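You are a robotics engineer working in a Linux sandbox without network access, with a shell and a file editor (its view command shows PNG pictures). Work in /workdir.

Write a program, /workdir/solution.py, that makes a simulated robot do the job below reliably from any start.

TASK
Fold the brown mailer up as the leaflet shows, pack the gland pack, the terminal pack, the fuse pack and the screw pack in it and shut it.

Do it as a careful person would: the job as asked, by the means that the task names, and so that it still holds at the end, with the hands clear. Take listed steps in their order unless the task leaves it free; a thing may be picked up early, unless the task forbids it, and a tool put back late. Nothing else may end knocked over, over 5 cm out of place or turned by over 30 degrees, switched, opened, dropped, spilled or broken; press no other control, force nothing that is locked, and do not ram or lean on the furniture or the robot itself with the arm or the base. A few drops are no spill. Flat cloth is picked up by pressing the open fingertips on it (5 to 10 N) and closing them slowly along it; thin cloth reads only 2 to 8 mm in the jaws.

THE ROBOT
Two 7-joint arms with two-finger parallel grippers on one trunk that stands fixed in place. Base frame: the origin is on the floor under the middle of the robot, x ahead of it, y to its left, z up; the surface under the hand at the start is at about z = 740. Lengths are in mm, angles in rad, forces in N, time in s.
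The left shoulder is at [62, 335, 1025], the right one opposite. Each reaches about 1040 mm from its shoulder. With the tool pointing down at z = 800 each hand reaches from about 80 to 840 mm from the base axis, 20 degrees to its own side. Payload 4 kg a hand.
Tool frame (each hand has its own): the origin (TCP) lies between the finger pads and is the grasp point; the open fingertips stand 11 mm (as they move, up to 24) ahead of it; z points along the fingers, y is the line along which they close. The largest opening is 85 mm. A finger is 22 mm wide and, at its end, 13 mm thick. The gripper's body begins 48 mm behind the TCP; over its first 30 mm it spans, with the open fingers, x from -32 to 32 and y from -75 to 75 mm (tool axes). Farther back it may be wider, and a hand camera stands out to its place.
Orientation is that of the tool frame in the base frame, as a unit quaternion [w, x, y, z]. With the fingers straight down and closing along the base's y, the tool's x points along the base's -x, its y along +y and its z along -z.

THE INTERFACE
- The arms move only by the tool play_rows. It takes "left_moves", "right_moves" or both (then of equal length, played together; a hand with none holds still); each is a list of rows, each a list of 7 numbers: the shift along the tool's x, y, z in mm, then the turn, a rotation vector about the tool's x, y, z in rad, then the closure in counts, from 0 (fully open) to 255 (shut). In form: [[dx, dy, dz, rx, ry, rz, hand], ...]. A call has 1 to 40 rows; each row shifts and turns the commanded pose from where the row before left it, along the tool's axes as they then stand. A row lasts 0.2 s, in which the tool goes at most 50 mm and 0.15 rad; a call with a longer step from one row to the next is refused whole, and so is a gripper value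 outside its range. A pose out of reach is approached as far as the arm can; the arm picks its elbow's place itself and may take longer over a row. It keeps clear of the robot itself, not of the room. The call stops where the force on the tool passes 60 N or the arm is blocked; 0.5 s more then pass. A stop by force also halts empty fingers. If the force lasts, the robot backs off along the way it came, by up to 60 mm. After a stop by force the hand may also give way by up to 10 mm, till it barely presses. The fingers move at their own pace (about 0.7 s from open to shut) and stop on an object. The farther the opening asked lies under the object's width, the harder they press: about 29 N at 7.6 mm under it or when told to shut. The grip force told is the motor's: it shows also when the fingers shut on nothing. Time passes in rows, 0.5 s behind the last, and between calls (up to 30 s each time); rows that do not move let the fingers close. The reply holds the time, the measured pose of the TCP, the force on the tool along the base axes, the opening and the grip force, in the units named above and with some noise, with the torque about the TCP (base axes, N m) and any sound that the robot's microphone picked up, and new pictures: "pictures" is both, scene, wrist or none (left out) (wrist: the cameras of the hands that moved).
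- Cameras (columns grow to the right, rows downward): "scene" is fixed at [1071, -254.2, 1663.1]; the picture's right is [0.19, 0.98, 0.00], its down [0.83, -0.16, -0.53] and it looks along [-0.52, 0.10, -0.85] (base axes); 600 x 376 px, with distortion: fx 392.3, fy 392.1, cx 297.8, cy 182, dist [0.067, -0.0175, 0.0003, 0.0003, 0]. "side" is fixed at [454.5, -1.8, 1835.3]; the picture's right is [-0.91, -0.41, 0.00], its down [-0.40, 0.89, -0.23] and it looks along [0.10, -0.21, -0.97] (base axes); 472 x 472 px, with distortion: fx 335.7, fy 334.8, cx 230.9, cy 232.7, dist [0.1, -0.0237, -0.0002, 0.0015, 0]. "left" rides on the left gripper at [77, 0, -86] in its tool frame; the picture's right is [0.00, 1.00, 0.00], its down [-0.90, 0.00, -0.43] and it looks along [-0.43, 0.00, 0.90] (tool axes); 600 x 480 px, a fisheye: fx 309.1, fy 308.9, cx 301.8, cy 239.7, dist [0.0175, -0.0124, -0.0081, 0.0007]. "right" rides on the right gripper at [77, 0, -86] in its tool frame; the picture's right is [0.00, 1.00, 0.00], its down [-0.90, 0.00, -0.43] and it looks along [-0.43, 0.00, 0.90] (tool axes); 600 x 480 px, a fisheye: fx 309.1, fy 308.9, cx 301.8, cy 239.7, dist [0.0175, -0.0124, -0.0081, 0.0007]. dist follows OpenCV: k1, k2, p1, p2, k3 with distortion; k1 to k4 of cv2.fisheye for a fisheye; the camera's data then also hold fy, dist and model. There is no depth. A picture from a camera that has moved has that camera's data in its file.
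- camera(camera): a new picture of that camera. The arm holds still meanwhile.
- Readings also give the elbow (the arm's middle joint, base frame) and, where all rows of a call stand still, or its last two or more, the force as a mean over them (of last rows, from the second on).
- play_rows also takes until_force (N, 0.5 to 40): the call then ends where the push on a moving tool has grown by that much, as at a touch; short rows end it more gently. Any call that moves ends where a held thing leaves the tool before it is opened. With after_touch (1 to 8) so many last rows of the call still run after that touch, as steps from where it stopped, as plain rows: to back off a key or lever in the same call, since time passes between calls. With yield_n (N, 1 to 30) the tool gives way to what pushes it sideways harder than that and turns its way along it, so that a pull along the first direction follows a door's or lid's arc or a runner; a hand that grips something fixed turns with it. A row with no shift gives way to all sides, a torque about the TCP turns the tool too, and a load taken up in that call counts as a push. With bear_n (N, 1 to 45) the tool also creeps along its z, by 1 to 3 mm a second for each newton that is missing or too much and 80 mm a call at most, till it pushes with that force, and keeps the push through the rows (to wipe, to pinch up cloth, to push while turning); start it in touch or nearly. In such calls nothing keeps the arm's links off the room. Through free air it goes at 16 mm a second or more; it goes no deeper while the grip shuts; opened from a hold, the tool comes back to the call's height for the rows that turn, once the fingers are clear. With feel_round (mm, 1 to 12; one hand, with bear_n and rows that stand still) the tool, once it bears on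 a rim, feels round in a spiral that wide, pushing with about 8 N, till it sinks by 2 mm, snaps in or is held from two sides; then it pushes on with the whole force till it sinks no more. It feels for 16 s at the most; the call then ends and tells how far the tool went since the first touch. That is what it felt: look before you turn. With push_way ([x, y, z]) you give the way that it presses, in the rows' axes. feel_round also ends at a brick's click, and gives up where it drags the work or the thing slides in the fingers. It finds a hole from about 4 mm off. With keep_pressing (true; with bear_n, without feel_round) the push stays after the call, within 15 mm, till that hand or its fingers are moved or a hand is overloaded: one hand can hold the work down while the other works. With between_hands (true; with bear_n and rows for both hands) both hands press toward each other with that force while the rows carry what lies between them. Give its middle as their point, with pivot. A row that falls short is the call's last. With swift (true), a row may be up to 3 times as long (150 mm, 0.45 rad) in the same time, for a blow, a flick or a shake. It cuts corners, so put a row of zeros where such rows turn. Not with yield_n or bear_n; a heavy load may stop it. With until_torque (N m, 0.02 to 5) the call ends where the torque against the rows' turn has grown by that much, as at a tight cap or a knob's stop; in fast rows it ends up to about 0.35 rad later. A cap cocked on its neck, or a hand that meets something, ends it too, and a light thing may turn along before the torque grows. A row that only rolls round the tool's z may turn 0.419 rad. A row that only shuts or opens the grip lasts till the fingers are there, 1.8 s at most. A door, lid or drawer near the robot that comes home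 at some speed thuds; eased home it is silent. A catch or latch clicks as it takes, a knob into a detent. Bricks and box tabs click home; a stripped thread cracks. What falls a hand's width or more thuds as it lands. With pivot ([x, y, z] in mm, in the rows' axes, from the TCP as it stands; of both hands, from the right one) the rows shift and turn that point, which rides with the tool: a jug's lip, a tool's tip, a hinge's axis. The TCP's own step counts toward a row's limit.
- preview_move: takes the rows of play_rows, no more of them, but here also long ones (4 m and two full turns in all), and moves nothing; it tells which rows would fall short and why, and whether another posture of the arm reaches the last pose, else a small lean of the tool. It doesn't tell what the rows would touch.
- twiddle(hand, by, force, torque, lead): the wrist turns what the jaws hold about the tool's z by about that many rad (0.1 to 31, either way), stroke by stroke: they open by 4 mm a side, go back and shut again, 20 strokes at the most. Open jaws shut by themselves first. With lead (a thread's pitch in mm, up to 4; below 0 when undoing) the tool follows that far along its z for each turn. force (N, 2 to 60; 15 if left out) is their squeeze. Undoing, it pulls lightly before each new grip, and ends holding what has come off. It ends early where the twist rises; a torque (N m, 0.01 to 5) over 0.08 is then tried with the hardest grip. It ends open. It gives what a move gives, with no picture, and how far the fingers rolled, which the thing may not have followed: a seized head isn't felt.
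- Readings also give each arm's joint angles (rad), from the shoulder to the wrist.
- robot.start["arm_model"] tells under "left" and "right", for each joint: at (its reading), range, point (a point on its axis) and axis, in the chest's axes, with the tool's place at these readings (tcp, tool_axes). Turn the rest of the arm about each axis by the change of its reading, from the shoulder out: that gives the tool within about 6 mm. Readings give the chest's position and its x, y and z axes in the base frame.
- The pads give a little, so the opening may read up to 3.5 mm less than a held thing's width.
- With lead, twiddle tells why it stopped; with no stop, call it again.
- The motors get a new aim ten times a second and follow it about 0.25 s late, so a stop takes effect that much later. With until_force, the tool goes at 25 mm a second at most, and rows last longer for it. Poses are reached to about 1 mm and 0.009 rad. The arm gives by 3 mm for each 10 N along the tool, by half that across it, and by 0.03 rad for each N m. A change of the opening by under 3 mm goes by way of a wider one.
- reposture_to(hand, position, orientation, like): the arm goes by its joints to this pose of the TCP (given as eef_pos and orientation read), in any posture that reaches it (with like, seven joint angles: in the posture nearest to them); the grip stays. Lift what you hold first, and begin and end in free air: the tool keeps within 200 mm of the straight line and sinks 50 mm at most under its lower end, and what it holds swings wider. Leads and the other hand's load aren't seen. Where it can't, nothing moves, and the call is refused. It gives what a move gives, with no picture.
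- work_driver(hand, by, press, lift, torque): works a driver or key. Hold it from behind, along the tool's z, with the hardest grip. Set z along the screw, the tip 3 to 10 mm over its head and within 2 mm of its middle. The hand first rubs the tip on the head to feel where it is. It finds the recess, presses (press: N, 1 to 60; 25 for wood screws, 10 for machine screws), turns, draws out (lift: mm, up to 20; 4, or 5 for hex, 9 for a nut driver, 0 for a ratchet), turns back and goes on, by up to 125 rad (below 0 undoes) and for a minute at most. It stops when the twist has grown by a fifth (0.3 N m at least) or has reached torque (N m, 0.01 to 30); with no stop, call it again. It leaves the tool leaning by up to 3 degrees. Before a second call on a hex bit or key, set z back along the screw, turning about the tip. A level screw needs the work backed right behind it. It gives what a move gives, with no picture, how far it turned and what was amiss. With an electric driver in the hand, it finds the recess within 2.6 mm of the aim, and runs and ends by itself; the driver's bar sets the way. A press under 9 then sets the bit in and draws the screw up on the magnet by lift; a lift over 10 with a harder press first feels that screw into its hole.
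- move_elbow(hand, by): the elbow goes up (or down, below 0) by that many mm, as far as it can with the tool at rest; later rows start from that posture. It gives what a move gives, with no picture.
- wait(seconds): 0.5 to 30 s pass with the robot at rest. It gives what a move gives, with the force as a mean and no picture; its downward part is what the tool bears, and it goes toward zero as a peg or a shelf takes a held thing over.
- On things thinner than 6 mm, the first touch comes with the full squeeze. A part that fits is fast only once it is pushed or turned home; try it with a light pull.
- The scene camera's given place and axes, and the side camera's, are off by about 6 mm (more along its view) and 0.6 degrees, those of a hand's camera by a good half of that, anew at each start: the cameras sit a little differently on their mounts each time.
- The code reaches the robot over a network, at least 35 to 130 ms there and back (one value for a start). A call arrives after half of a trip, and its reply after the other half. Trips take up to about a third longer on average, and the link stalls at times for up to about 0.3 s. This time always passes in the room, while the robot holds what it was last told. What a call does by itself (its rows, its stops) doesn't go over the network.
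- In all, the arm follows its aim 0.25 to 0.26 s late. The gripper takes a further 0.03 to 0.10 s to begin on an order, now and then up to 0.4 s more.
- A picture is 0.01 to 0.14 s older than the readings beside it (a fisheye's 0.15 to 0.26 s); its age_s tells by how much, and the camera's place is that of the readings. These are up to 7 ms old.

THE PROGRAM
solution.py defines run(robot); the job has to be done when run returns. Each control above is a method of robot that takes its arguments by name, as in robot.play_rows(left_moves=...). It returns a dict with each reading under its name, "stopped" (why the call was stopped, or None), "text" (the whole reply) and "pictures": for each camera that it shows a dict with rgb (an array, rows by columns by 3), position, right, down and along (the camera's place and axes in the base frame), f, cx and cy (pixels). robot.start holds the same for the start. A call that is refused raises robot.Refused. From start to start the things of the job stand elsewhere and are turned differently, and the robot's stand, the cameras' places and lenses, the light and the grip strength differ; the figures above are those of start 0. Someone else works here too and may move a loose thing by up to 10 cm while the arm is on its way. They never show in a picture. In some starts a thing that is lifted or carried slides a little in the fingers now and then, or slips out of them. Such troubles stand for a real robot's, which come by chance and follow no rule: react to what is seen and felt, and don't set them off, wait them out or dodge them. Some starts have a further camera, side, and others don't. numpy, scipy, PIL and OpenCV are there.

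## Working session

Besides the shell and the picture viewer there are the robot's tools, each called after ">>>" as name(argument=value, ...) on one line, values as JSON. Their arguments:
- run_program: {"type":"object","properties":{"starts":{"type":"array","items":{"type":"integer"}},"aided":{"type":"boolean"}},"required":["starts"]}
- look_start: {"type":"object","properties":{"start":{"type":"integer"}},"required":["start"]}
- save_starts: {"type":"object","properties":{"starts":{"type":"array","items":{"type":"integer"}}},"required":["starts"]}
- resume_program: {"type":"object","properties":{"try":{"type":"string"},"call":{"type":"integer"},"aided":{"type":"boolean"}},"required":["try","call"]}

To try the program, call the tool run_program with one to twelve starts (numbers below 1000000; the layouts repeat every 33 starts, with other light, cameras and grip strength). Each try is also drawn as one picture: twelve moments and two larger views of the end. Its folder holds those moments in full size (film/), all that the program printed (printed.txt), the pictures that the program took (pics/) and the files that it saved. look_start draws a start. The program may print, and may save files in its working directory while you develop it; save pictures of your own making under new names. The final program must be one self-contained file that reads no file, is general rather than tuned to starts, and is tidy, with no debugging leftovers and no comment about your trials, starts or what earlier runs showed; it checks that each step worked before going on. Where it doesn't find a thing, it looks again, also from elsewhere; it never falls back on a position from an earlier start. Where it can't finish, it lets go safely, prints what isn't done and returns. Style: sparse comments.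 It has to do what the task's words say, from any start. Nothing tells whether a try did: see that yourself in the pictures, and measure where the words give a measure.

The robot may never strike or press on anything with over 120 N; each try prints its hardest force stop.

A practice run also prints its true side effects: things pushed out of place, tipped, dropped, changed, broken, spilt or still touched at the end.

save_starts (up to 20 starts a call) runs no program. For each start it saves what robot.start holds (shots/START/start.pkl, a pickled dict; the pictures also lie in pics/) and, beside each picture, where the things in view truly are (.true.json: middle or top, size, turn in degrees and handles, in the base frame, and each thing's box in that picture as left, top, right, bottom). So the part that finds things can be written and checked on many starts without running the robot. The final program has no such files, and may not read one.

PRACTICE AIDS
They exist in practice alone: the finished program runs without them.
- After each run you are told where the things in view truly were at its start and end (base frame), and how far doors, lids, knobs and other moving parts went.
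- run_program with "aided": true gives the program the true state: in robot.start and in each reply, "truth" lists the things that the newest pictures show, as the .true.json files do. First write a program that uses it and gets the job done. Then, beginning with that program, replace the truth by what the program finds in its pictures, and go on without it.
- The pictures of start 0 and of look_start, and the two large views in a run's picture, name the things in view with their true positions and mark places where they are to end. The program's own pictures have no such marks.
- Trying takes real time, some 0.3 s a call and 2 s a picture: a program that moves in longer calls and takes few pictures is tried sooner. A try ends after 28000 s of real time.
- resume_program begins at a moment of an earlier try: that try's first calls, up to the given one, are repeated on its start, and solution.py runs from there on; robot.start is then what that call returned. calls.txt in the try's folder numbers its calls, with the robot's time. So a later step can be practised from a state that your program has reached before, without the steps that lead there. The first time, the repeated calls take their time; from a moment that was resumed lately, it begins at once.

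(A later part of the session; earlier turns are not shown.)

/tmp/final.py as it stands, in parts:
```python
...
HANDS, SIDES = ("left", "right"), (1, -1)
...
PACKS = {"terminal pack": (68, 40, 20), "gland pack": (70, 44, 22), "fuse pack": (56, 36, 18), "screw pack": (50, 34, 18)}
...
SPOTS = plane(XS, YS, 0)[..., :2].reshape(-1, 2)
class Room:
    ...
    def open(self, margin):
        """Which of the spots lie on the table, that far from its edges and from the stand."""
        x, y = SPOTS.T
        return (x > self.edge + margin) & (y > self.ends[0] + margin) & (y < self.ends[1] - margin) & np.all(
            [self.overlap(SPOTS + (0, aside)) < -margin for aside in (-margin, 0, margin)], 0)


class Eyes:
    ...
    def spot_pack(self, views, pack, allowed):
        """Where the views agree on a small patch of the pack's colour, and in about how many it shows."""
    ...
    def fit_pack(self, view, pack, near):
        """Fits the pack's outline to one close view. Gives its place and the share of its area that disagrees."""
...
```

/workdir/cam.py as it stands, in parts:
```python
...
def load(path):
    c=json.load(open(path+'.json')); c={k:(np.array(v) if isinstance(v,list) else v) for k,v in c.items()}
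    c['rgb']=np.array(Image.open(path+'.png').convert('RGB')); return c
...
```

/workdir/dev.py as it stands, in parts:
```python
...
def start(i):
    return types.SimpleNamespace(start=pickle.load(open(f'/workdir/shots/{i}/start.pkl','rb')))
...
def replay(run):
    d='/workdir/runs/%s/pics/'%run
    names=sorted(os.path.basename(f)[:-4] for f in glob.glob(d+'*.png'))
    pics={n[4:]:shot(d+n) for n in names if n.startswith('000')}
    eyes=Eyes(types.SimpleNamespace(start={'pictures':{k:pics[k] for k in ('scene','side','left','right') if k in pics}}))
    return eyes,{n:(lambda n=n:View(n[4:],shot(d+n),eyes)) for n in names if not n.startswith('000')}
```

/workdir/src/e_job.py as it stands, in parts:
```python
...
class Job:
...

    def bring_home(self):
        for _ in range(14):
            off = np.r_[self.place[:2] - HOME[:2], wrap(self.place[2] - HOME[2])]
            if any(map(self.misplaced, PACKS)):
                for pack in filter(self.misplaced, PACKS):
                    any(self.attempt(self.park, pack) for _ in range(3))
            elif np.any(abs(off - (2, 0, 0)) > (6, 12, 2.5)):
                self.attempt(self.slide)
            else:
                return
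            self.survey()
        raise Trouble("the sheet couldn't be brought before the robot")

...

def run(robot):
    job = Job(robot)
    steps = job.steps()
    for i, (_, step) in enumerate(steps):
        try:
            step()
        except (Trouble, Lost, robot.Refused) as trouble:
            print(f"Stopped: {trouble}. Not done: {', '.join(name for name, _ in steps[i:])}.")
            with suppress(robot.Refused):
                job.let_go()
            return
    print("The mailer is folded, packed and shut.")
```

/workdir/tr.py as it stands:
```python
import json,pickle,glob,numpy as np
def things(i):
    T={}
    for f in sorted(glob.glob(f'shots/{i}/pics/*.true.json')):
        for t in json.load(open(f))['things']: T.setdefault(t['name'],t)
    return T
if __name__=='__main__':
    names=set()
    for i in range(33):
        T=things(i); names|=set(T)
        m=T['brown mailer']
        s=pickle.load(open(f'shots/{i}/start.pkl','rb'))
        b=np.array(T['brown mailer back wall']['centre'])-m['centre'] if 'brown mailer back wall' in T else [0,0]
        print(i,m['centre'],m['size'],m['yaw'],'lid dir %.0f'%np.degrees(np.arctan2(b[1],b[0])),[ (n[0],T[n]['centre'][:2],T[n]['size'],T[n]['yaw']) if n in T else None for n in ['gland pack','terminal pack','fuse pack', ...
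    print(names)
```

View /tmp/a.png

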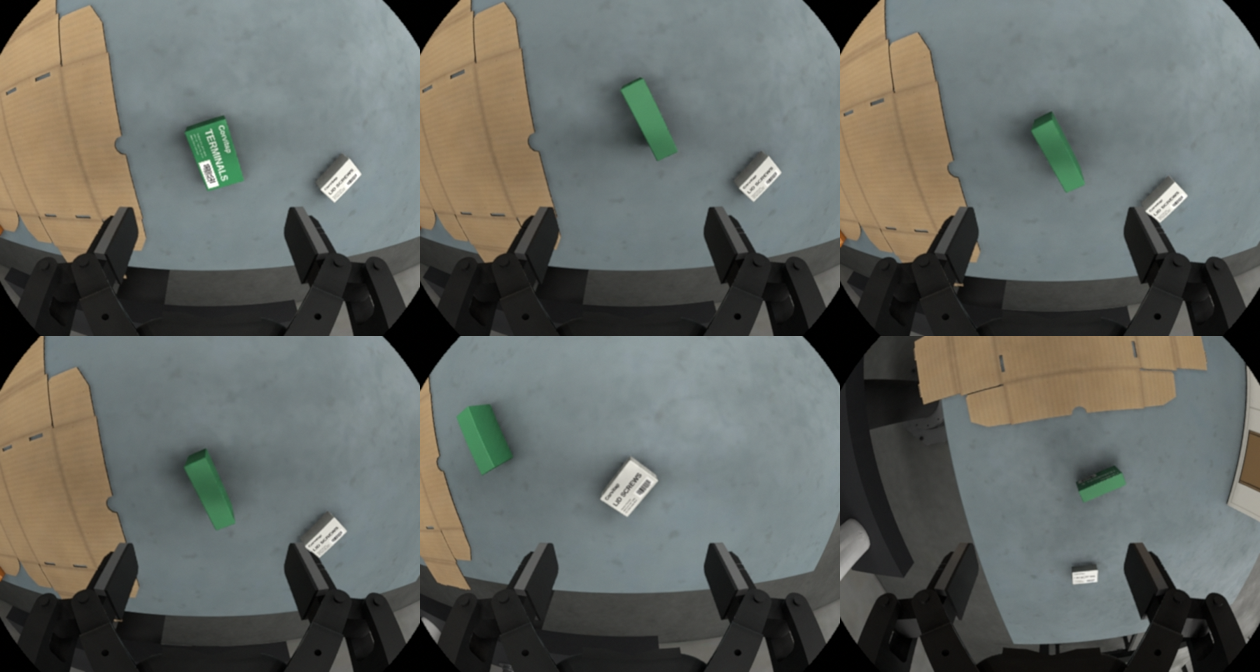

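```bash
cd /workdir && python3 -c "
import pickle,numpy as np
np.set_printoptions(suppress=True,precision=2,linewidth=200)
for i in range(33):
    S=pickle.load(open('shots/%d/start.pkl'%i,'rb'))
    print(i,np.array(S['left_joint angles']),np.array(S['left_eef_pos']).round(),np.array(S['right_joint angles']),np.array(S['right_eef_pos']).round())
print(S['arm_model']['left']['range'],S['arm_model']['right']['range'])
"
```

```text
0 [ 0.3   0.39 -0.38  1.34  0.14  1.44  2.47] [ 451.   90. 1065.] [ 0.51  0.59  0.91  1.4  -0.46  1.37 -2.74] [ 556. -336.  999.]
1 [ 0.39  0.47 -0.35  1.37  0.16  1.33  2.4 ] [ 457.   51. 1016.] [-0.64  0.64 -1.38  1.52  0.62  1.5   2.38] [ 475. -264. 1039.]
2 [-0.26  0.67 -1.07  1.42  0.59  1.39  2.32] [515. 174. 994.] [-0.56  0.63 -1.32  1.49  0.61  1.49  2.38] [ 484. -248. 1038.]
3 [-0.19  0.44 -0.67  1.46  0.28  1.34  2.64] [ 498.  218. 1028.] [ 0.02  0.39 -0.69  1.48  0.25  1.36  2.42] [ 443. -125. 1043.]
4 [ 0.02  0.8  -1.04  1.17  0.67  1.51  2.2 ] [538.  76. 998.] [ 0.21  0.61  0.88  1.31 -0.46  1.43 -2.5 ] [ 556. -467. 1008.]
5 [-0.4   0.56 -0.87  1.52  0.43  1.27  2.62] [516. 267. 985.] [-0.02  0.36 -0.73  1.41  0.24  1.46  2.44] [ 440. -132. 1076.]
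6 [-0.65  0.42 -1.13  1.5   0.38  1.46  2.65] [ 462.  286. 1068.] [ 0.43  0.44 -0.26  1.38  0.12  1.33  2.45] [ 456.  -60. 1023.]
7 [-0.3   0.59 -0.79  1.42  0.42  1.31  2.63] [539. 251. 990.] [-0.44  0.56 -1.09  1.51  0.51  1.37  2.46] [ 492. -232. 1014.]
8 [ 0.49  0.48  1.    1.41 -0.4   1.47 -2.65] [ 517.  386. 1052.] [ 0.04  0.38 -0.67  1.44  0.24  1.4   2.43] [ 443. -124. 1056.]
9 [-0.19  0.5  -0.81  1.34  0.36  1.45  2.54] [ 508.  194. 1051.] [-0.47  0.47 -0.95  1.61  0.39  1.27  2.6 ] [ 477. -261. 1002.]
10 [-0.09  0.59 -0.74  1.44  0.4   1.27  2.46] [518. 165. 976.] [-0.14  0.32 -0.77  1.5   0.22  1.41  2.5 ] [ 430. -163. 1067.]
11 [-0.18  0.45 -0.67  1.45  0.28  1.34  2.63] [ 500.  213. 1025.] [-0.74  0.58 -1.44  1.5   0.58  1.55  2.46] [ 460. -289. 1068.]
12 [-0.49  0.67 -1.27  1.51  0.64  1.43  2.34] [ 492.  230. 1011.] [ 0.    0.56 -0.64  1.33  0.33  1.36  2.51] [ 523. -149. 1010.]
13 [ 0.52  0.48  0.87  1.47 -0.37  1.37 -2.77] [ 525.  344. 1021.] [-0.15  0.55 -0.82  1.35  0.4   1.41  2.48] [ 515. -174. 1027.]
14 [-0.25  0.48 -0.81  1.44  0.35  1.37  2.57] [ 500.  213. 1029.] [-0.45  0.48 -0.93  1.61  0.4   1.26  2.59] [ 479. -257.  998.]
15 [ 0.14  0.58 -0.52  1.25  0.28  1.39  2.51] [ 531.  116. 1014.] [ 0.47  0.41  0.95  1.65 -0.35  1.26 -2.59] [ 475. -409. 1002.]
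16 [-0.43  0.56 -1.01  1.59  0.49  1.26  2.47] [489. 237. 983.] [-0.62  0.58 -1.33  1.46  0.56  1.53  2.44] [ 476. -262. 1063.]
17 [-0.39  0.55 -0.95  1.59  0.46  1.25  2.5 ] [490. 234. 982.] [-0.24  0.56 -0.86  1.47  0.43  1.31  2.48] [ 507. -196.  995.]
18 [-0.22  0.46 -0.68  1.55  0.3   1.24  2.63] [494. 226. 993.] [-0.17  0.58 -0.81  1.48  0.43  1.26  2.45] [ 513. -180.  977.]
19 [-0.54  0.67 -1.    1.46  0.57  1.32  2.63] [542. 316. 974.] [ 0.03  0.35 -0.64  1.46  0.21  1.4   2.47] [ 440. -133. 1060.]
20 [-0.28  0.59 -1.    1.42  0.5   1.4   2.42] [ 508.  191. 1016.] [-0.32  0.54 -0.9   1.53  0.43  1.28  2.5 ] [ 498. -219.  991.]
21 [-0.59  0.61 -1.19  1.41  0.56  1.49  2.56] [ 509.  290. 1044.] [ 0.24  0.64 -0.43  1.25  0.26  1.31  2.48] [537. -84. 975.]
22 [ 0.15  0.33 -0.46  1.48  0.15  1.36  2.52] [ 440.  132. 1050.] [-0.24  0.51 -0.86  1.37  0.38  1.43  2.53] [ 505. -201. 1044.]
23 [-0.14  0.56 -0.77  1.43  0.39  1.31  2.49] [514. 177. 995.] [-0.45  0.57 -1.13  1.47  0.52  1.42  2.45] [ 492. -231. 1030.]
24 [ 0.71  0.48  1.27  1.58 -0.47  1.43 -2.55] [ 480.  374. 1037.] [-0.05  0.54 -0.71  1.31  0.35  1.41  2.51] [ 520. -159. 1030.]
25 [ 0.09  0.56 -0.53  1.32  0.28  1.34  2.53] [ 527.  135. 1004.] [-0.43  0.58 -1.13  1.48  0.53  1.41  2.43] [ 494. -226. 1023.]
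26 [-0.39  0.53 -0.96  1.53  0.44  1.31  2.51] [ 492.  231. 1005.] [-0.14  0.33 -0.78  1.53  0.23  1.38  2.49] [ 430. -163. 1056.]
27 [ 0.15  0.3  -0.43  1.45  0.13  1.41  2.56] [ 438.  139. 1069.] [-0.32  0.56 -0.97  1.47  0.46  1.36  2.47] [ 501. -209. 1011.]
28 [ 0.33  0.62 -0.39  0.94  0.22  1.63  2.51] [ 539.   68. 1079.] [-0.78  0.67 -1.51  1.61  0.67  1.51  2.37] [ 456. -296. 1034.]
29 [ 0.33  0.4  -0.37  1.3   0.14  1.47  2.46] [ 453.   82. 1075.] [-0.64  0.64 -1.4   1.54  0.64  1.49  2.38] [ 474. -266. 1035.]
30 [ 0.07  0.49 -0.46  1.33  0.21  1.38  2.62] [ 519.  162. 1029.] [-0.7   0.57 -1.4   1.48  0.56  1.55  2.47] [ 465. -281. 1070.]
31 [-0.21  0.5  -0.75  1.49  0.34  1.29  2.57] [ 502.  208. 1003.] [ 0.    0.57 -0.63  1.38  0.34  1.29  2.5 ] [ 522. -149.  988.]
32 [ 0.04  0.59 -0.62  1.33  0.34  1.33  2.47] [527. 132. 993.] [ 0.69  0.63  1.4   1.58 -0.62  1.46 -2.4 ] [ 496. -384. 1014.]
[[-3.05433, 3.05433], [-2.19911, 2.19911], [-3.05433, 3.05433], [0.03491, 2.53073], [-3.05433, 3.05433], [-2.04204, 2.04204], [-3.05433, 3.05433]] [[-3.05433, 3.05433], [-2.19911, 2.19911], [-3.05433, 3.05433], [0.03491, 2.53073], [-3.05433, 3.05433], [-2.04204, 2.04204], [-3.05433, 3.05433]]
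```

```bash
cd /workdir && python3 - <<'E'
s=open('src/z_dev.py').read()
s=s.replace("def run(robot):\n","""class Spy:
    def __init__(s, robot): s.r = robot; s.start = robot.start; s.Refused = robot.Refused
    def __getattr__(s, name):
        def call(**k):
            r = getattr(s.r, name)(**k)
            if name != 'camera':
                print(name, '%.1f' % r['time_s'], *[x for h in HANDS for x in ('|', np.int32(r[h + '_eef_pos']), ' '.join('%.2f' % q for q in r[h + '_joint angles']), 'o%.1f' % r[h + '_opening'])], r['stopped'] or '',
                      *[l[:200] for l in r['text'].split('\\n') if not l.startswith(('left', 'right', 'chest', 'time_s', 'stopped', 'stops so', 'pictures'))], file=open('joints.txt', 'a'))
            return r
        return call
def run(robot):
    robot = Spy(robot)
""")
open('src/z_dev.py','w').write(s)
E
sed -i 's/for _ in range(14):/for _ in range(4):/' src/e_job.py; python3 mk.py stop=front; sed -i 's/    def bring_home(self):\n//' src/e_job.py; python3 - <<'E'
s=open('/workdir/src/e_job.py').read()
s=s.replace("    def bring_home(self):\n        for _ in range(4):","    def bring_home(self):\n        for _ in range(14):")
open('/workdir/src/e_job.py','w').write(s)
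E
grep -n "range(14)\|range(4)" src/e_job.py
```

```text
273:        for _ in range(4):
281:        for _ in range(14):
```

>>> run_program(starts=[54], aided=true)

```text
start 54: the program ran to its end; ended at 187 s after 121 calls; force stops 0; side effects: none; picture: runs/082_start54/film.png
truly, at the start (base frame, mm): brown mailer middle [487.0, 82.0, 741.0], turned -56.0 degrees; gland pack middle [461.0, 369.0, 751.0], turned 17.0 degrees; brown mailer inside top [491.0, 84.0, 743.0], turned -56.0 degrees; terminal pack middle [675.0, -175.0, 750.0], turned 4.0 degrees; fuse pack middle [561.0, 390.0, 749.0], turned -65.0 degrees; screw pack middle [429.0, -153.0, 749.0], turned -43.0 degrees; brown mailer left back ear middle [493.0, 241.0, 741.0], turned to 0.0 degrees (shut 90.0, open 0.0); brown mailer right front ear middle [482.0, -77.0, 741.0], turned to -0.0 degrees (shut 90.0, open 0.0); brown mailer left wall top middle [392.0, 222.0, 741.0], turned to 0.0 degrees (shut 90.0, open 0.0); brown mailer left outer wall middle [411.0, 194.0, 741.0], turned to 0.0 degrees (shut 90.0, open 0.0); brown mailer left inner wall middle [372.0, 251.0, 741.0], turned to 0.0 degrees (shut 90.0, open 0.0); brown mailer left lid wing middle [580.0, 285.0, 741.0], turned to 0.0 degrees (shut 90.0, open 0.0); brown mailer right outer wall middle [563.0, -29.0, 741.0], turned to 0.0 degrees (shut 90.0, open 0.0); brown mailer front wall middle [409.0, 28.0, 741.0], turned to 0.0 degrees (shut 90.0, open 0.0); brown mailer right wall top middle [583.0, -58.0, 741.0], turned to 0.0 degrees (shut 90.0, open 0.0); brown mailer back wall middle [566.0, 136.0, 741.0], turned to -0.0 degrees (shut 90.0, open 0.0)
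truly, at the end (base frame, mm): brown mailer middle [538.0, -2.0, 742.0], turned 0.0 degrees; gland pack middle [628.0, 486.0, 751.0], turned 0.0 degrees; brown mailer inside top [538.0, 2.0, 743.0], turned 0.0 degrees; terminal pack middle [610.0, -445.0, 750.0], turned 0.0 degrees; fuse pack middle [512.0, 490.0, 749.0], turned 0.0 degrees; screw pack middle [500.0, -484.0, 749.0], turned 0.0 degrees; brown mailer lid middle [538.0, 187.0, 741.0], turned to 0.0 degrees (shut 90.0, open 0.0); brown mailer tuck flap middle [538.0, 278.0, 742.0], turned to 0.0 degrees (shut 90.0, open 0.0); brown mailer back wall middle [538.0, 93.0, 742.0], turned to -0.0 degrees (shut 90.0, open 0.0); brown mailer front wall middle [538.0, -97.0, 742.0], turned to 0.0 degrees (shut 90.0, open 0.0); brown mailer right lid wing middle [654.0, 189.0, 742.0], turned to 0.0 degrees (shut 90.0, open 0.0); brown mailer left lid wing middle [423.0, 188.0, 742.0], turned to 0.0 degrees (shut 90.0, open 0.0); brown mailer left front ear middle [410.0, -97.0, 742.0], turned to 0.2 degrees (shut 90.0, open 0.0); brown mailer right back ear middle [667.0, 92.0, 742.0], turned to 0.1 degrees (shut 90.0, open 0.0); brown mailer left back ear middle [410.0, 92.0, 742.0], turned to 0.0 degrees (shut 90.0, open 0.0); brown mailer right front ear middle [667.0, -96.0, 742.0], turned to 0.2 degrees (shut 90.0, open 0.0)
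truly, parts that move: brown mailer left back ear turns from 90 (shut) to 0 (open) degrees: 0 at the start, 0 to 0 on the way, 0 at the end; brown mailer right front ear turns from 90 (shut) to 0 (open) degrees: -0 at the start, -0 to 0.2 on the way, 0.2 at the end; brown mailer left wall top turns from 90 (shut) to 0 (open) degrees: 0 at the start, 0 to 0.3 on the way, 0.3 at the end; brown mailer left outer wall turns from 90 (shut) to 0 (open) degrees: 0 at the start, 0 to 0 on the way, -0 at the end; brown mailer left inner wall turns from 90 (shut) to 0 (open) degrees: 0 at the start, 0 to 0 on the way, -0 at the end; brown mailer left lid wing turns from 90 (shut) to 0 (open) degrees: 0 at the start, 0 to 0 on the way, 0 at the end; brown mailer right outer wall turns from 90 (shut) to 0 (open) degrees: 0 at the start, 0 to 0 on the way, -0 at the end; brown mailer front wall turns from 90 (shut) to 0 (open) degrees: 0 at the start, 0 to 0 on the way, 0 at the end
AGAIN the left hand fell short by 55 mm and 19 degrees t151
AGAIN the left hand fell short by 57 mm and 19 degrees t172
TROUBLE in home the sheet couldn't be brought before the robot
```

```bash
cd /workdir && f=$(find runs/082_start54 -name joints.txt); cut -c1-150 $f | awk 'NR<=7 || NR>=60' | cut -d'|' -f1,2 | head -50;  cut -c1-220 $f | tail -12 | cut -d'|' -f1,3
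```

```text
play_rows 6.1 | [ 479  199 1010] 2.82 -0.44 2.29 1.58 0.34 1.28 -0.58 o85.3 
move_elbow 7.2 | [ 479  199 1010] 2.88 -0.41 2.41 1.58 0.28 1.26 -0.52 o85.3 
move_elbow 8.1 | [ 479  199 1010] 2.88 -0.41 2.41 1.58 0.28 1.26 -0.52 o85.3 
play_rows 10.0 | [489 269 979] 2.66 -0.45 2.31 1.66 0.35 1.19 -0.43 o85.3 
play_rows 13.8 | [487 270 981] 2.46 -0.63 1.88 1.68 0.62 1.30 0.78 o85.3 
play_rows 16.5 | [487 270 980] 2.65 -0.46 2.29 1.66 0.37 1.20 -0.45 o85.3 
play_rows 19.5 | [488 270 979] 2.72 -0.42 2.42 1.67 0.30 1.17 -1.86 o85.3 
play_rows 123.0 | [456 281 763] 2.90 -0.71 2.71 2.03 0.59 0.52 0.35 o0.0 
play_rows 124.6 | [454 265 763] 2.89 -0.74 2.62 2.03 0.70 0.55 0.20 o0.0 
play_rows 130.1 | [368  75 763] 3.06 -1.15 1.88 2.03 1.29 1.13 -1.81 o0.0 
play_rows 132.4 | [361  79 885] 2.95 -0.95 1.64 1.96 1.00 1.30 -1.67 o0.0 
play_rows 134.4 | [538 190 980] 2.72 -0.99 1.57 1.44 0.99 1.65 -1.03 o85.2 
play_rows 137.6 | [537 189 977] 2.73 -1.08 1.44 1.45 1.10 1.75 0.37 o85.2 
play_rows 140.3 | [536 189 980] 2.72 -0.90 1.70 1.44 0.89 1.55 -0.96 o85.2 
play_rows 143.3 | [538 190 980] 2.79 -0.71 2.05 1.43 0.64 1.38 -2.25 o85.2 
play_rows 151.1 | [680 110 873] 3.06 -1.32 1.59 0.94 1.39 1.67 -1.19 o0.2 
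play_rows 152.7 | [680 110 874] 3.06 -1.32 1.59 0.94 1.39 1.67 -1.19 o8.1 
play_rows 153.5 | [679 112 891] 3.06 -1.26 1.67 0.92 1.30 1.64 -1.17 o8.1 
play_rows 155.2 | [679 112 891] 3.06 -1.26 1.67 0.92 1.30 1.64 -1.17 o8.1 
play_rows 156.9 | [539 186 977] 2.73 -1.07 1.46 1.44 1.09 1.72 -1.11 o84.8 
play_rows 159.9 | [537 186 980] 2.74 -1.08 1.45 1.43 1.09 1.75 0.38 o84.8 
play_rows 162.7 | [537 187 980] 2.73 -0.89 1.72 1.44 0.88 1.54 -0.97 o84.8 
play_rows 165.7 | [539 186 980] 2.81 -0.71 2.06 1.42 0.63 1.38 -2.24 o84.8 
play_rows 172.4 | [678 110 875] 3.06 -1.29 1.65 0.93 1.33 1.64 -1.19 o0.2 
play_rows 173.9 | [678 110 875] 3.06 -1.29 1.65 0.93 1.33 1.64 -1.20 o7.9 
play_rows 174.7 | [679 111 886] 3.06 -1.26 1.68 0.92 1.29 1.64 -1.19 o7.9 
play_rows 176.7 | [680 112 886] 3.06 -1.26 1.68 0.92 1.29 1.64 -1.19 o7.9 
play_rows 178.4 | [536 186 980] 2.73 -1.06 1.46 1.45 1.08 1.72 -1.10 o85.1 
play_rows 181.3 | [537 187 979] 2.74 -1.08 1.45 1.44 1.09 1.75 0.38 o85.1 
play_rows 184.1 | [538 187 980] 2.73 -0.89 1.72 1.43 0.88 1.55 -0.96 o85.1 
play_rows 187.1 | [538 186 980] 2.80 -0.71 2.06 1.44 0.63 1.37 -2.24 o85.1 
play_rows 156.9 | [ 540 -193  980] 0.05 0.53 -0.36 1.40 0.19 1.25 -0.43 o85.2 
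play_rows 159.9 | [ 537 -191  979] -0.15 0.61 -0.74 1.40 0.41 1.29 0.87 o85.2 
play_rows 162.7 | [ 538 -192  980] 0.06 0.53 -0.35 1.40 0.18 1.25 -0.43 o85.2 
play_rows 165.7 | [ 538 -192  980] 0.27 0.50 -0.01 1.41 0.00 1.23 -1.75 o85.2 
play_rows 172.4 | [ 386 -108  869] 0.35 0.46 -0.34 1.94 0.22 0.78 -1.07 o0.1 
play_rows 173.9 | [ 386 -109  869] 0.35 0.46 -0.34 1.94 0.22 0.78 -1.07 o8.2 
play_rows 174.7 | [ 386 -109  869] 0.35 0.46 -0.34 1.94 0.22 0.78 -1.07 o8.2 
play_rows 176.7 | [ 387 -110  999] 0.30 0.28 -0.37 1.71 0.11 1.17 -0.97 o8.2 
play_rows 178.4 | [ 537 -192  978] 0.06 0.54 -0.36 1.40 0.19 1.25 -0.44 o85.0 
play_rows 181.3 | [ 538 -192  981] -0.14 0.60 -0.72 1.40 0.40 1.29 0.89 o85.0 
play_rows 184.1 | [ 537 -192  980] 0.06 0.53 -0.36 1.41 0.18 1.24 -0.44 o85.0 
play_rows 187.1 | [ 537 -192  980] 0.28 0.49 0.01 1.42 -0.00 1.22 -1.75 o85.0 
```

>>> save_starts(starts=[54,49,87,120,153,186,34,35,36,37,38,39,40,41,42,43,45,46,48,50])

```text
shots/54: start.pkl, pics/000_scene.true.json, pics/000_right.true.json, pics/000_left.true.json, pics/000_side.true.json
shots/49: start.pkl, pics/000_scene.true.json, pics/000_right.true.json, pics/000_left.true.json, pics/000_side.true.json
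shots/87: start.pkl, pics/000_scene.true.json, pics/000_right.true.json, pics/000_left.true.json, pics/000_side.true.json
shots/120: start.pkl, pics/000_scene.true.json, pics/000_right.true.json, pics/000_left.true.json, pics/000_side.true.json
shots/153: start.pkl, pics/000_scene.true.json, pics/000_right.true.json, pics/000_left.true.json, pics/000_side.true.json
shots/186: start.pkl, pics/000_scene.true.json, pics/000_right.true.json, pics/000_left.true.json, pics/000_side.true.json
shots/34: start.pkl, pics/000_scene.true.json, pics/000_right.true.json, pics/000_left.true.json, pics/000_side.true.json
shots/35: start.pkl, pics/000_scene.true.json, pics/000_right.true.json, pics/000_left.true.json, pics/000_side.true.json
shots/36: start.pkl, pics/000_scene.true.json, pics/000_right.true.json, pics/000_left.true.json, pics/000_side.true.json
shots/37: start.pkl, pics/000_scene.true.json, pics/000_right.true.json, pics/000_left.true.json, pics/000_side.true.json
shots/38: start.pkl, pics/000_scene.true.json, pics/000_right.true.json, pics/000_left.true.json, pics/000_side.true.json
shots/39: start.pkl, pics/000_scene.true.json, pics/000_right.true.json, pics/000_left.true.json, pics/000_side.true.json
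shots/40: start.pkl, pics/000_scene.true.json, pics/000_right.true.json, pics/000_left.true.json, pics/000_side.true.json
shots/41: start.pkl, pics/000_scene.true.json, pics/000_right.true.json, pics/000_left.true.json, pics/000_side.true.json
shots/42: start.pkl, pics/000_scene.true.json, pics/000_right.true.json, pics/000_left.true.json, pics/000_side.true.json
shots/43: start.pkl, pics/000_scene.true.json, pics/000_right.true.json, pics/000_left.true.json, pics/000_side.true.json
shots/45: start.pkl, pics/000_scene.true.json, pics/000_right.true.json, pics/000_left.true.json, pics/000_side.true.json
shots/46: start.pkl, pics/000_scene.true.json, pics/000_right.true.json, pics/000_left.true.json, pics/000_side.true.json
shots/48: start.pkl, pics/000_scene.true.json, pics/000_right.true.json, pics/000_left.true.json, pics/000_side.true.json
shots/50: start.pkl, pics/000_scene.true.json, pics/000_right.true.json, pics/000_left.true.json, pics/000_side.true.json
```

```bash
cd /workdir && python3 -c "
import pickle,numpy as np
np.set_printoptions(suppress=True,precision=2,linewidth=200)
for i in [54, 49, 87, 120, 153, 186, 34, 35, 36, 37, 38, 39, 40, 41, 42, 43, 45, 46, 48, 50]:
    S=pickle.load(open('shots/%d/start.pkl'%i,'rb'))
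    print(i,i%33,np.array(S['left_joint angles']),np.array(S['left_eef_pos']).round(),np.array(S['right_joint angles']),np.array(S['right_eef_pos']).round())
"
```

```text
54 21 [ 2.41 -0.8   1.43  1.54  0.79  1.69  2.22] [ 473.  268. 1057.] [ 0.11  0.38 -0.6   1.41  0.21  1.42  2.44] [ 446. -114. 1061.]
49 16 [-0.    0.33 -0.62  1.51  0.19  1.36  2.5 ] [ 435.  148. 1051.] [-0.33  0.54 -0.93  1.52  0.44  1.3   2.5 ] [ 497. -220.  998.]
87 21 [ 0.64  0.51  1.18  1.46 -0.47  1.48 -2.6 ] [ 509.  367. 1048.] [-0.07  0.58 -0.72  1.4   0.38  1.3   2.47] [ 520. -156.  989.]
120 21 [ 0.61  0.52  1.13  1.57 -0.48  1.35 -2.57] [ 503.  375. 1007.] [ 0.01  0.35 -0.65  1.51  0.21  1.35  2.47] [ 438. -140. 1045.]
153 21 [ 0.58  0.62  1.24  1.59 -0.59  1.36 -2.42] [507. 400. 986.] [-0.04  0.58 -0.71  1.36  0.38  1.33  2.46] [ 523. -147.  998.]
186 21 [-0.62  0.52 -1.08  1.43  0.45  1.46  2.7 ] [ 500.  316. 1054.] [ 0.61  0.29 -0.17  1.54  0.05  1.31  2.36] [ 373.  -46. 1037.]
34 1 [ 0.25  0.36 -0.41  1.38  0.14  1.43  2.49] [ 448.  106. 1066.] [ 0.35  0.63  0.91  1.43 -0.5   1.33 -2.55] [ 556. -415.  974.]
35 2 [-0.18  0.48 -0.71  1.44  0.31  1.34  2.59] [ 503.  206. 1020.] [-0.48  0.51 -1.1   1.47  0.46  1.43  2.52] [ 485. -246. 1044.]
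36 3 [-0.61  0.47 -1.08  1.61  0.42  1.32  2.6 ] [ 466.  281. 1018.] [-0.06  0.34 -0.7   1.52  0.22  1.36  2.48] [ 434. -151. 1049.]
37 4 [ 0.69  0.31 -0.09  1.48  0.03  1.36  2.36] [ 375.   32. 1050.] [ 0.5   0.4   0.95  1.48 -0.33  1.42 -2.69] [ 494. -386. 1054.]
38 5 [-0.39  0.65 -0.86  1.38  0.5   1.33  2.66] [558. 286. 982.] [-0.08  0.53 -0.72  1.34  0.35  1.4   2.52] [ 517. -168. 1026.]
39 6 [-0.33  0.4  -0.61  1.45  0.23  1.36  2.85] [ 504.  294. 1039.] [ 0.37  0.47 -0.36  1.44  0.17  1.26  2.4 ] [456. -59. 996.]
40 7 [-0.15  0.39 -0.51  1.57  0.2   1.24  2.75] [ 487.  241. 1004.] [-0.38  0.56 -0.98  1.56  0.48  1.28  2.48] [ 494. -227.  989.]
41 8 [ 0.38  0.43  0.72  1.63 -0.3   1.19 -2.73] [500. 378. 977.] [ 0.04  0.59 -0.68  1.23  0.36  1.44  2.46] [ 528. -127. 1029.]
42 9 [-0.1   0.46 -0.64  1.34  0.27  1.42  2.61] [ 509.  191. 1048.] [-0.49  0.54 -1.19  1.39  0.5   1.54  2.48] [ 487. -241. 1072.]
43 10 [-0.27  0.45 -0.7   1.6   0.3   1.2   2.65] [488. 240. 984.] [-0.32  0.64 -0.93  1.44  0.52  1.32  2.5 ] [ 534. -229.  980.]
45 12 [-0.17  0.43 -0.62  1.49  0.25  1.3   2.67] [ 496.  222. 1016.] [-0.36  0.62 -0.94  1.44  0.5   1.33  2.54] [ 530. -243.  989.]
46 13 [ 0.48  0.58  0.88  1.37 -0.44  1.4  -2.75] [ 558.  342. 1009.] [-0.06  0.54 -0.69  1.36  0.34  1.36  2.51] [ 518. -164. 1014.]
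48 15 [ 0.21  0.61 -0.49  1.17  0.28  1.43  2.48] [ 536.   89. 1019.] [ 2.07 -0.67  1.36  1.66  0.66  1.64  2.42] [ 424. -340. 1073.]
50 17 [-0.36  0.39 -0.81  1.41  0.28  1.46  2.69] [ 482.  251. 1073.] [-0.07  0.56 -0.72  1.36  0.36  1.35  2.49] [ 519. -159. 1007.]
```

```bash
cd /workdir && cat dev.py; cat $(find runs/079* runs/081* -name log.txt) | grep PACK | awk '{print $2, $NF}' | sort | uniq -c | sort -k3 -n | tail -30 | tr '\n' ';'; cat runs/080_start49/pics/031_right.json | head -c 900
```

```text
import glob,pickle,numpy as np,types
exec(''.join(open(f).read() for f in sorted(glob.glob('/workdir/src/[a-x]*.py'))))
from tr import things
from PIL import Image
np.set_printoptions(suppress=True,precision=2,linewidth=200)
def start(i):
    return types.SimpleNamespace(start=pickle.load(open(f'/workdir/shots/{i}/start.pkl','rb')))
def overlay(view,place,folds,found=None,k=2):
    im=cv2.resize(view.shot['rgb'],None,fx=k,fy=k,interpolation=cv2.INTER_CUBIC)
    for n,(R,p) in frames(place,folds).items():
        for a in view.project(RIMS[n][0]@R.T+p): cv2.circle(im,tuple(np.int32((a+.5)*k-.5)),1,(0,0,255),-1)
    if found:
        F=frames(place,folds)
        for n,pts,nor,off in found:
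            at=view.project(pts@F[n][0].T+F[n][1]); e=at+nor*(off-(at*nor).sum(1))[:,None]
            for a in e: cv2.circle(im,tuple(np.int32((a+.5)*k-.5)),1,(255,0,0),-1)
    return im
import json,os
def shot(path):
    d={k:(np.array(v) if isinstance(v,list) else v) for k,v in json.load(open(path+'.json')).items()}; d['rgb']=np.array(Image.open(path+'.png').convert('RGB')); return d
def replay(run):
    d='/workdir/runs/%s/pics/'%run
    names=sorted(os.path.basename(f)[:-4] for f in glob.glob(d+'*.png'))
    pics={n[4:]:shot(d+n) for n in names if n.startswith('000')}
    eyes=Eyes(types.SimpleNamespace(start={'pictures':{k:pics[k] for k in ('scene','side','left','right') if k in pics}}))
    return eyes,{n:(lambda n=n:View(n[4:],shot(d+n),eyes)) for n in names if not n.startswith('000')}
      1 s 0.04;      4 t 0.04;      3 g 0.05;      2 g 0.06;      2 s 0.06;      3 t 0.06;      1 g 0.07;      1 s 0.07;      2 t 0.07;      1 g 0.08;      1 t 0.08;      2 s 0.08;      1 t 0.09;      3 g 0.09;      1 g 0.10;      4 s 0.10;      1 g 0.11;      1 g 0.12;      1 f 0.13;      1 g 0.13;      2 f 0.16;      1 f 0.17;      3 f 0.18;      2 f 0.19;      2 f 0.20;      1 f 0.21;      2 f 0.23;      1 f 0.24;      1 f 0.27;      1 s 0.95;{"position": [677.7, -248.3, 953.6], "right": [0.002, -1.0, -0.0013], "down": [-0.9019, -0.0025, 0.432], "along": [-0.432, 0.0003, -0.9019], "f": 309.1, "cx": 301.8, "cy": 239.7, "fy": 308.9, "dist": [0.0175, -0.0124, -0.0081, 0.0007], "model": "fisheye", "age_s": 0.226}
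```

```bash
cd /workdir && cat > t20.py <<'E'
from dev import *
import sys
def fit(view,pack,size,near):
    old=PACKS[pack]; PACKS[pack]=size
    r=view.eyes.fit_pack(view,pack,near); PACKS[pack]=old; return r
for run in sys.argv[1:]:
    eyes,V=replay(run); n=0
    for name,mk in V.items():
        if name[4:] not in HANDS: continue
        d=json.load(open('runs/%s/pics/%s.json'%(run,name)))
        if not 945<d['position'][2]<975 or abs(d['right'][1])<0.95: continue
        v=mk(); tcp=np.array(d['position'])[:2]-(77,0)
        sc={p:eyes.spot_pack([v],p,cdist(SPOTS,[tcp])[:,0]<30) for p in PACKS}
        p=max(sc,key=lambda p:sc[p][1])
        if sc[p][1]<0.15: continue
        L,W,H=PACKS[p]
        print(run,name,p,'%.2f'%sc[p][1],*['%s %.2f'%(r[0].round(),r[1]) for r in (fit(v,p,s,sc[p][0]) for s in ((L,W,H),(L,H,W),(W,H,L)))]); n+=1
        if n>11: break
E
python3 t20.py 080_start49 079_start44 079_start53 081_start64 080_start55
```

```text
080_start49 020_right terminal pack 0.94 [ 600. -247.   17.] 0.11 [ 604. -244.   41.] 0.22 [ 602. -247.  108.] 0.20
080_start49 031_right terminal pack 0.66 [ 634. -256.   27.] 0.20 [ 637. -265.   27.] 0.17 [ 635. -265.   28.] 0.18
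080_start49 034_right terminal pack 0.67 [ 634. -256.   26.] 0.26 [ 636. -264.   27.] 0.14 [ 639. -266.   26.] 0.17
080_start49 045_right terminal pack 0.75 [ 633. -250.   23.] 0.20 [ 635. -251.   37.] 0.16 [ 636. -260.   26.] 0.16
080_start49 056_left gland pack 0.85 [637. 352. -18.] 0.09 [642. 350. 141.] 0.28 [649. 347. 162.] 0.18
080_start49 069_left gland pack 0.90 [631. 378. -13.] 0.05 [637. 376.   8.] 0.26 [646. 367. 166.] 0.19
080_start49 085_left gland pack 0.92 [611. 433.  -1.] 0.07 [614. 436.  29.] 0.25 [625. 441.   8.] 0.18
080_start49 100_left fuse pack 0.34 [438. 232. 123.] 0.22 [444. 229. 105.] 0.29 [451. 223. 124.] 0.27
080_start49 114_right screw pack 0.69 [ 569. -397.  -37.] 0.08 [ 570. -402.  142.] 0.23 [ 576. -400.  142.] 0.21
080_start49 140_right terminal pack 0.71 [ 631. -243.   17.] 0.23 [ 634. -246.   29.] 0.17 [ 635. -252.   22.] 0.16
080_start49 150_right terminal pack 0.69 [ 629. -237.  195.] 0.20 [ 630. -239.   29.] 0.16 [ 632. -246.   20.] 0.15
080_start49 160_right terminal pack 0.67 [ 628. -231.   13.] 0.19 [ 628. -232.   29.] 0.16 [ 632. -241.   13.] 0.17
079_start44 020_right terminal pack 0.92 [ 506. -302.  123.] 0.03 [ 511. -301.  106.] 0.20 [ 516. -298.  123.] 0.12
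079_start44 035_left gland pack 0.90 [517. 292. -41.] 0.10 [523. 291. 119.] 0.24 [527. 292. 139.] 0.19
079_start44 050_left fuse pack 0.77 [322. 280. 132.] 0.17 [322. 276. 129.] 0.29 [329. 278. 131.] 0.28
079_start44 064_right screw pack 0.42 [ 302. -323.  117.] 0.07 [ 307. -324.  104.] 0.20 [ 310. -324.  117.] 0.15
079_start44 306_left gland pack 0.88 [613. 442.  -1.] 0.06 [617. 445.  25.] 0.23 [614. 442.  87.] 0.24
079_start44 325_right screw pack 0.84 [ 502. -482.    1.] 0.04 [ 506. -476.    1.] 0.26 [ 510. -477.    1.] 0.16
079_start44 344_left fuse pack 0.79 [398. 387. 180.] 0.17 [400. 390.  35.] 0.30 [417. 389.  90.] 0.22
079_start44 363_right terminal pack 0.85 [ 613. -442.    0.] 0.04 [ 614. -433.    0.] 0.25 [ 627. -435.    1.] 0.14
079_start53 020_right terminal pack 0.88 [ 403. -302.    8.] 0.07 [ 407. -301.  168.] 0.27 [ 415. -293.   17.] 0.18
079_start53 035_left gland pack 0.84 [513. 198.  33.] 0.07 [519. 201.  53.] 0.23 [524. 204.  32.] 0.21
079_start53 280_left gland pack 0.85 [612. 443.  -1.] 0.11 [616. 449.  33.] 0.23 [624. 451.   1.] 0.19
079_start53 299_right screw pack 0.73 [ 638. -441.   61.] 0.07 [ 639. -438.   61.] 0.19 [ 648. -436.   61.] 0.16
079_start53 318_left fuse pack 0.70 [316. 362.  -2.] 0.20 [317. 376.  -1.] 0.33 [315. 365.  90.] 0.28
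079_start53 337_right terminal pack 0.84 [ 533. -488.    0.] 0.06 [ 534. -477.    3.] 0.25 [ 546. -478.    4.] 0.15
081_start64 020_right terminal pack 0.93 [ 642. -314.   57.] 0.04 [ 641. -312.   57.] 0.19 [ 650. -317.   57.] 0.16
081_start64 035_left gland pack 0.89 [587. 247.  12.] 0.07 [592. 249.  35.] 0.23 [603. 239.  13.] 0.14
081_start64 050_left fuse pack 0.74 [478. 362.  53.] 0.21 [480. 362.  75.] 0.32 [491. 366.  53.] 0.31
081_start64 065_right screw pack 0.42 [ 404. -234.   15.] 0.11 [ 407. -231.   42.] 0.27 [ 420. -232.  100.] 0.17
080_start55 020_right terminal pack 0.92 [ 544. -366.   92.] 0.04 [ 554. -366.   92.] 0.17 [ 557. -373.   92.] 0.15
080_start55 035_left fuse pack 0.87 [626. 240. 138.] 0.15 [626. 234. 141.] 0.24 [646. 234.  69.] 0.25
080_start55 302_left gland pack 0.94 [345. 359.  94.] 0.07 [356. 359.  93.] 0.16 [358. 364.  93.] 0.14
080_start55 320_right screw pack 0.56 [ 328. -340.   19.] 0.10 [ 331. -338.   43.] 0.27 [ 336. -339.   47.] 0.22
080_start55 339_left fuse pack 0.75 [609. 444.   1.] 0.20 [616. 452.   3.] 0.29 [611. 443.  90.] 0.26
080_start55 358_right terminal pack 0.87 [ 610. -442.    0.] 0.04 [ 614. -443.   19.] 0.28 [ 626. -439.    1.] 0.16
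```

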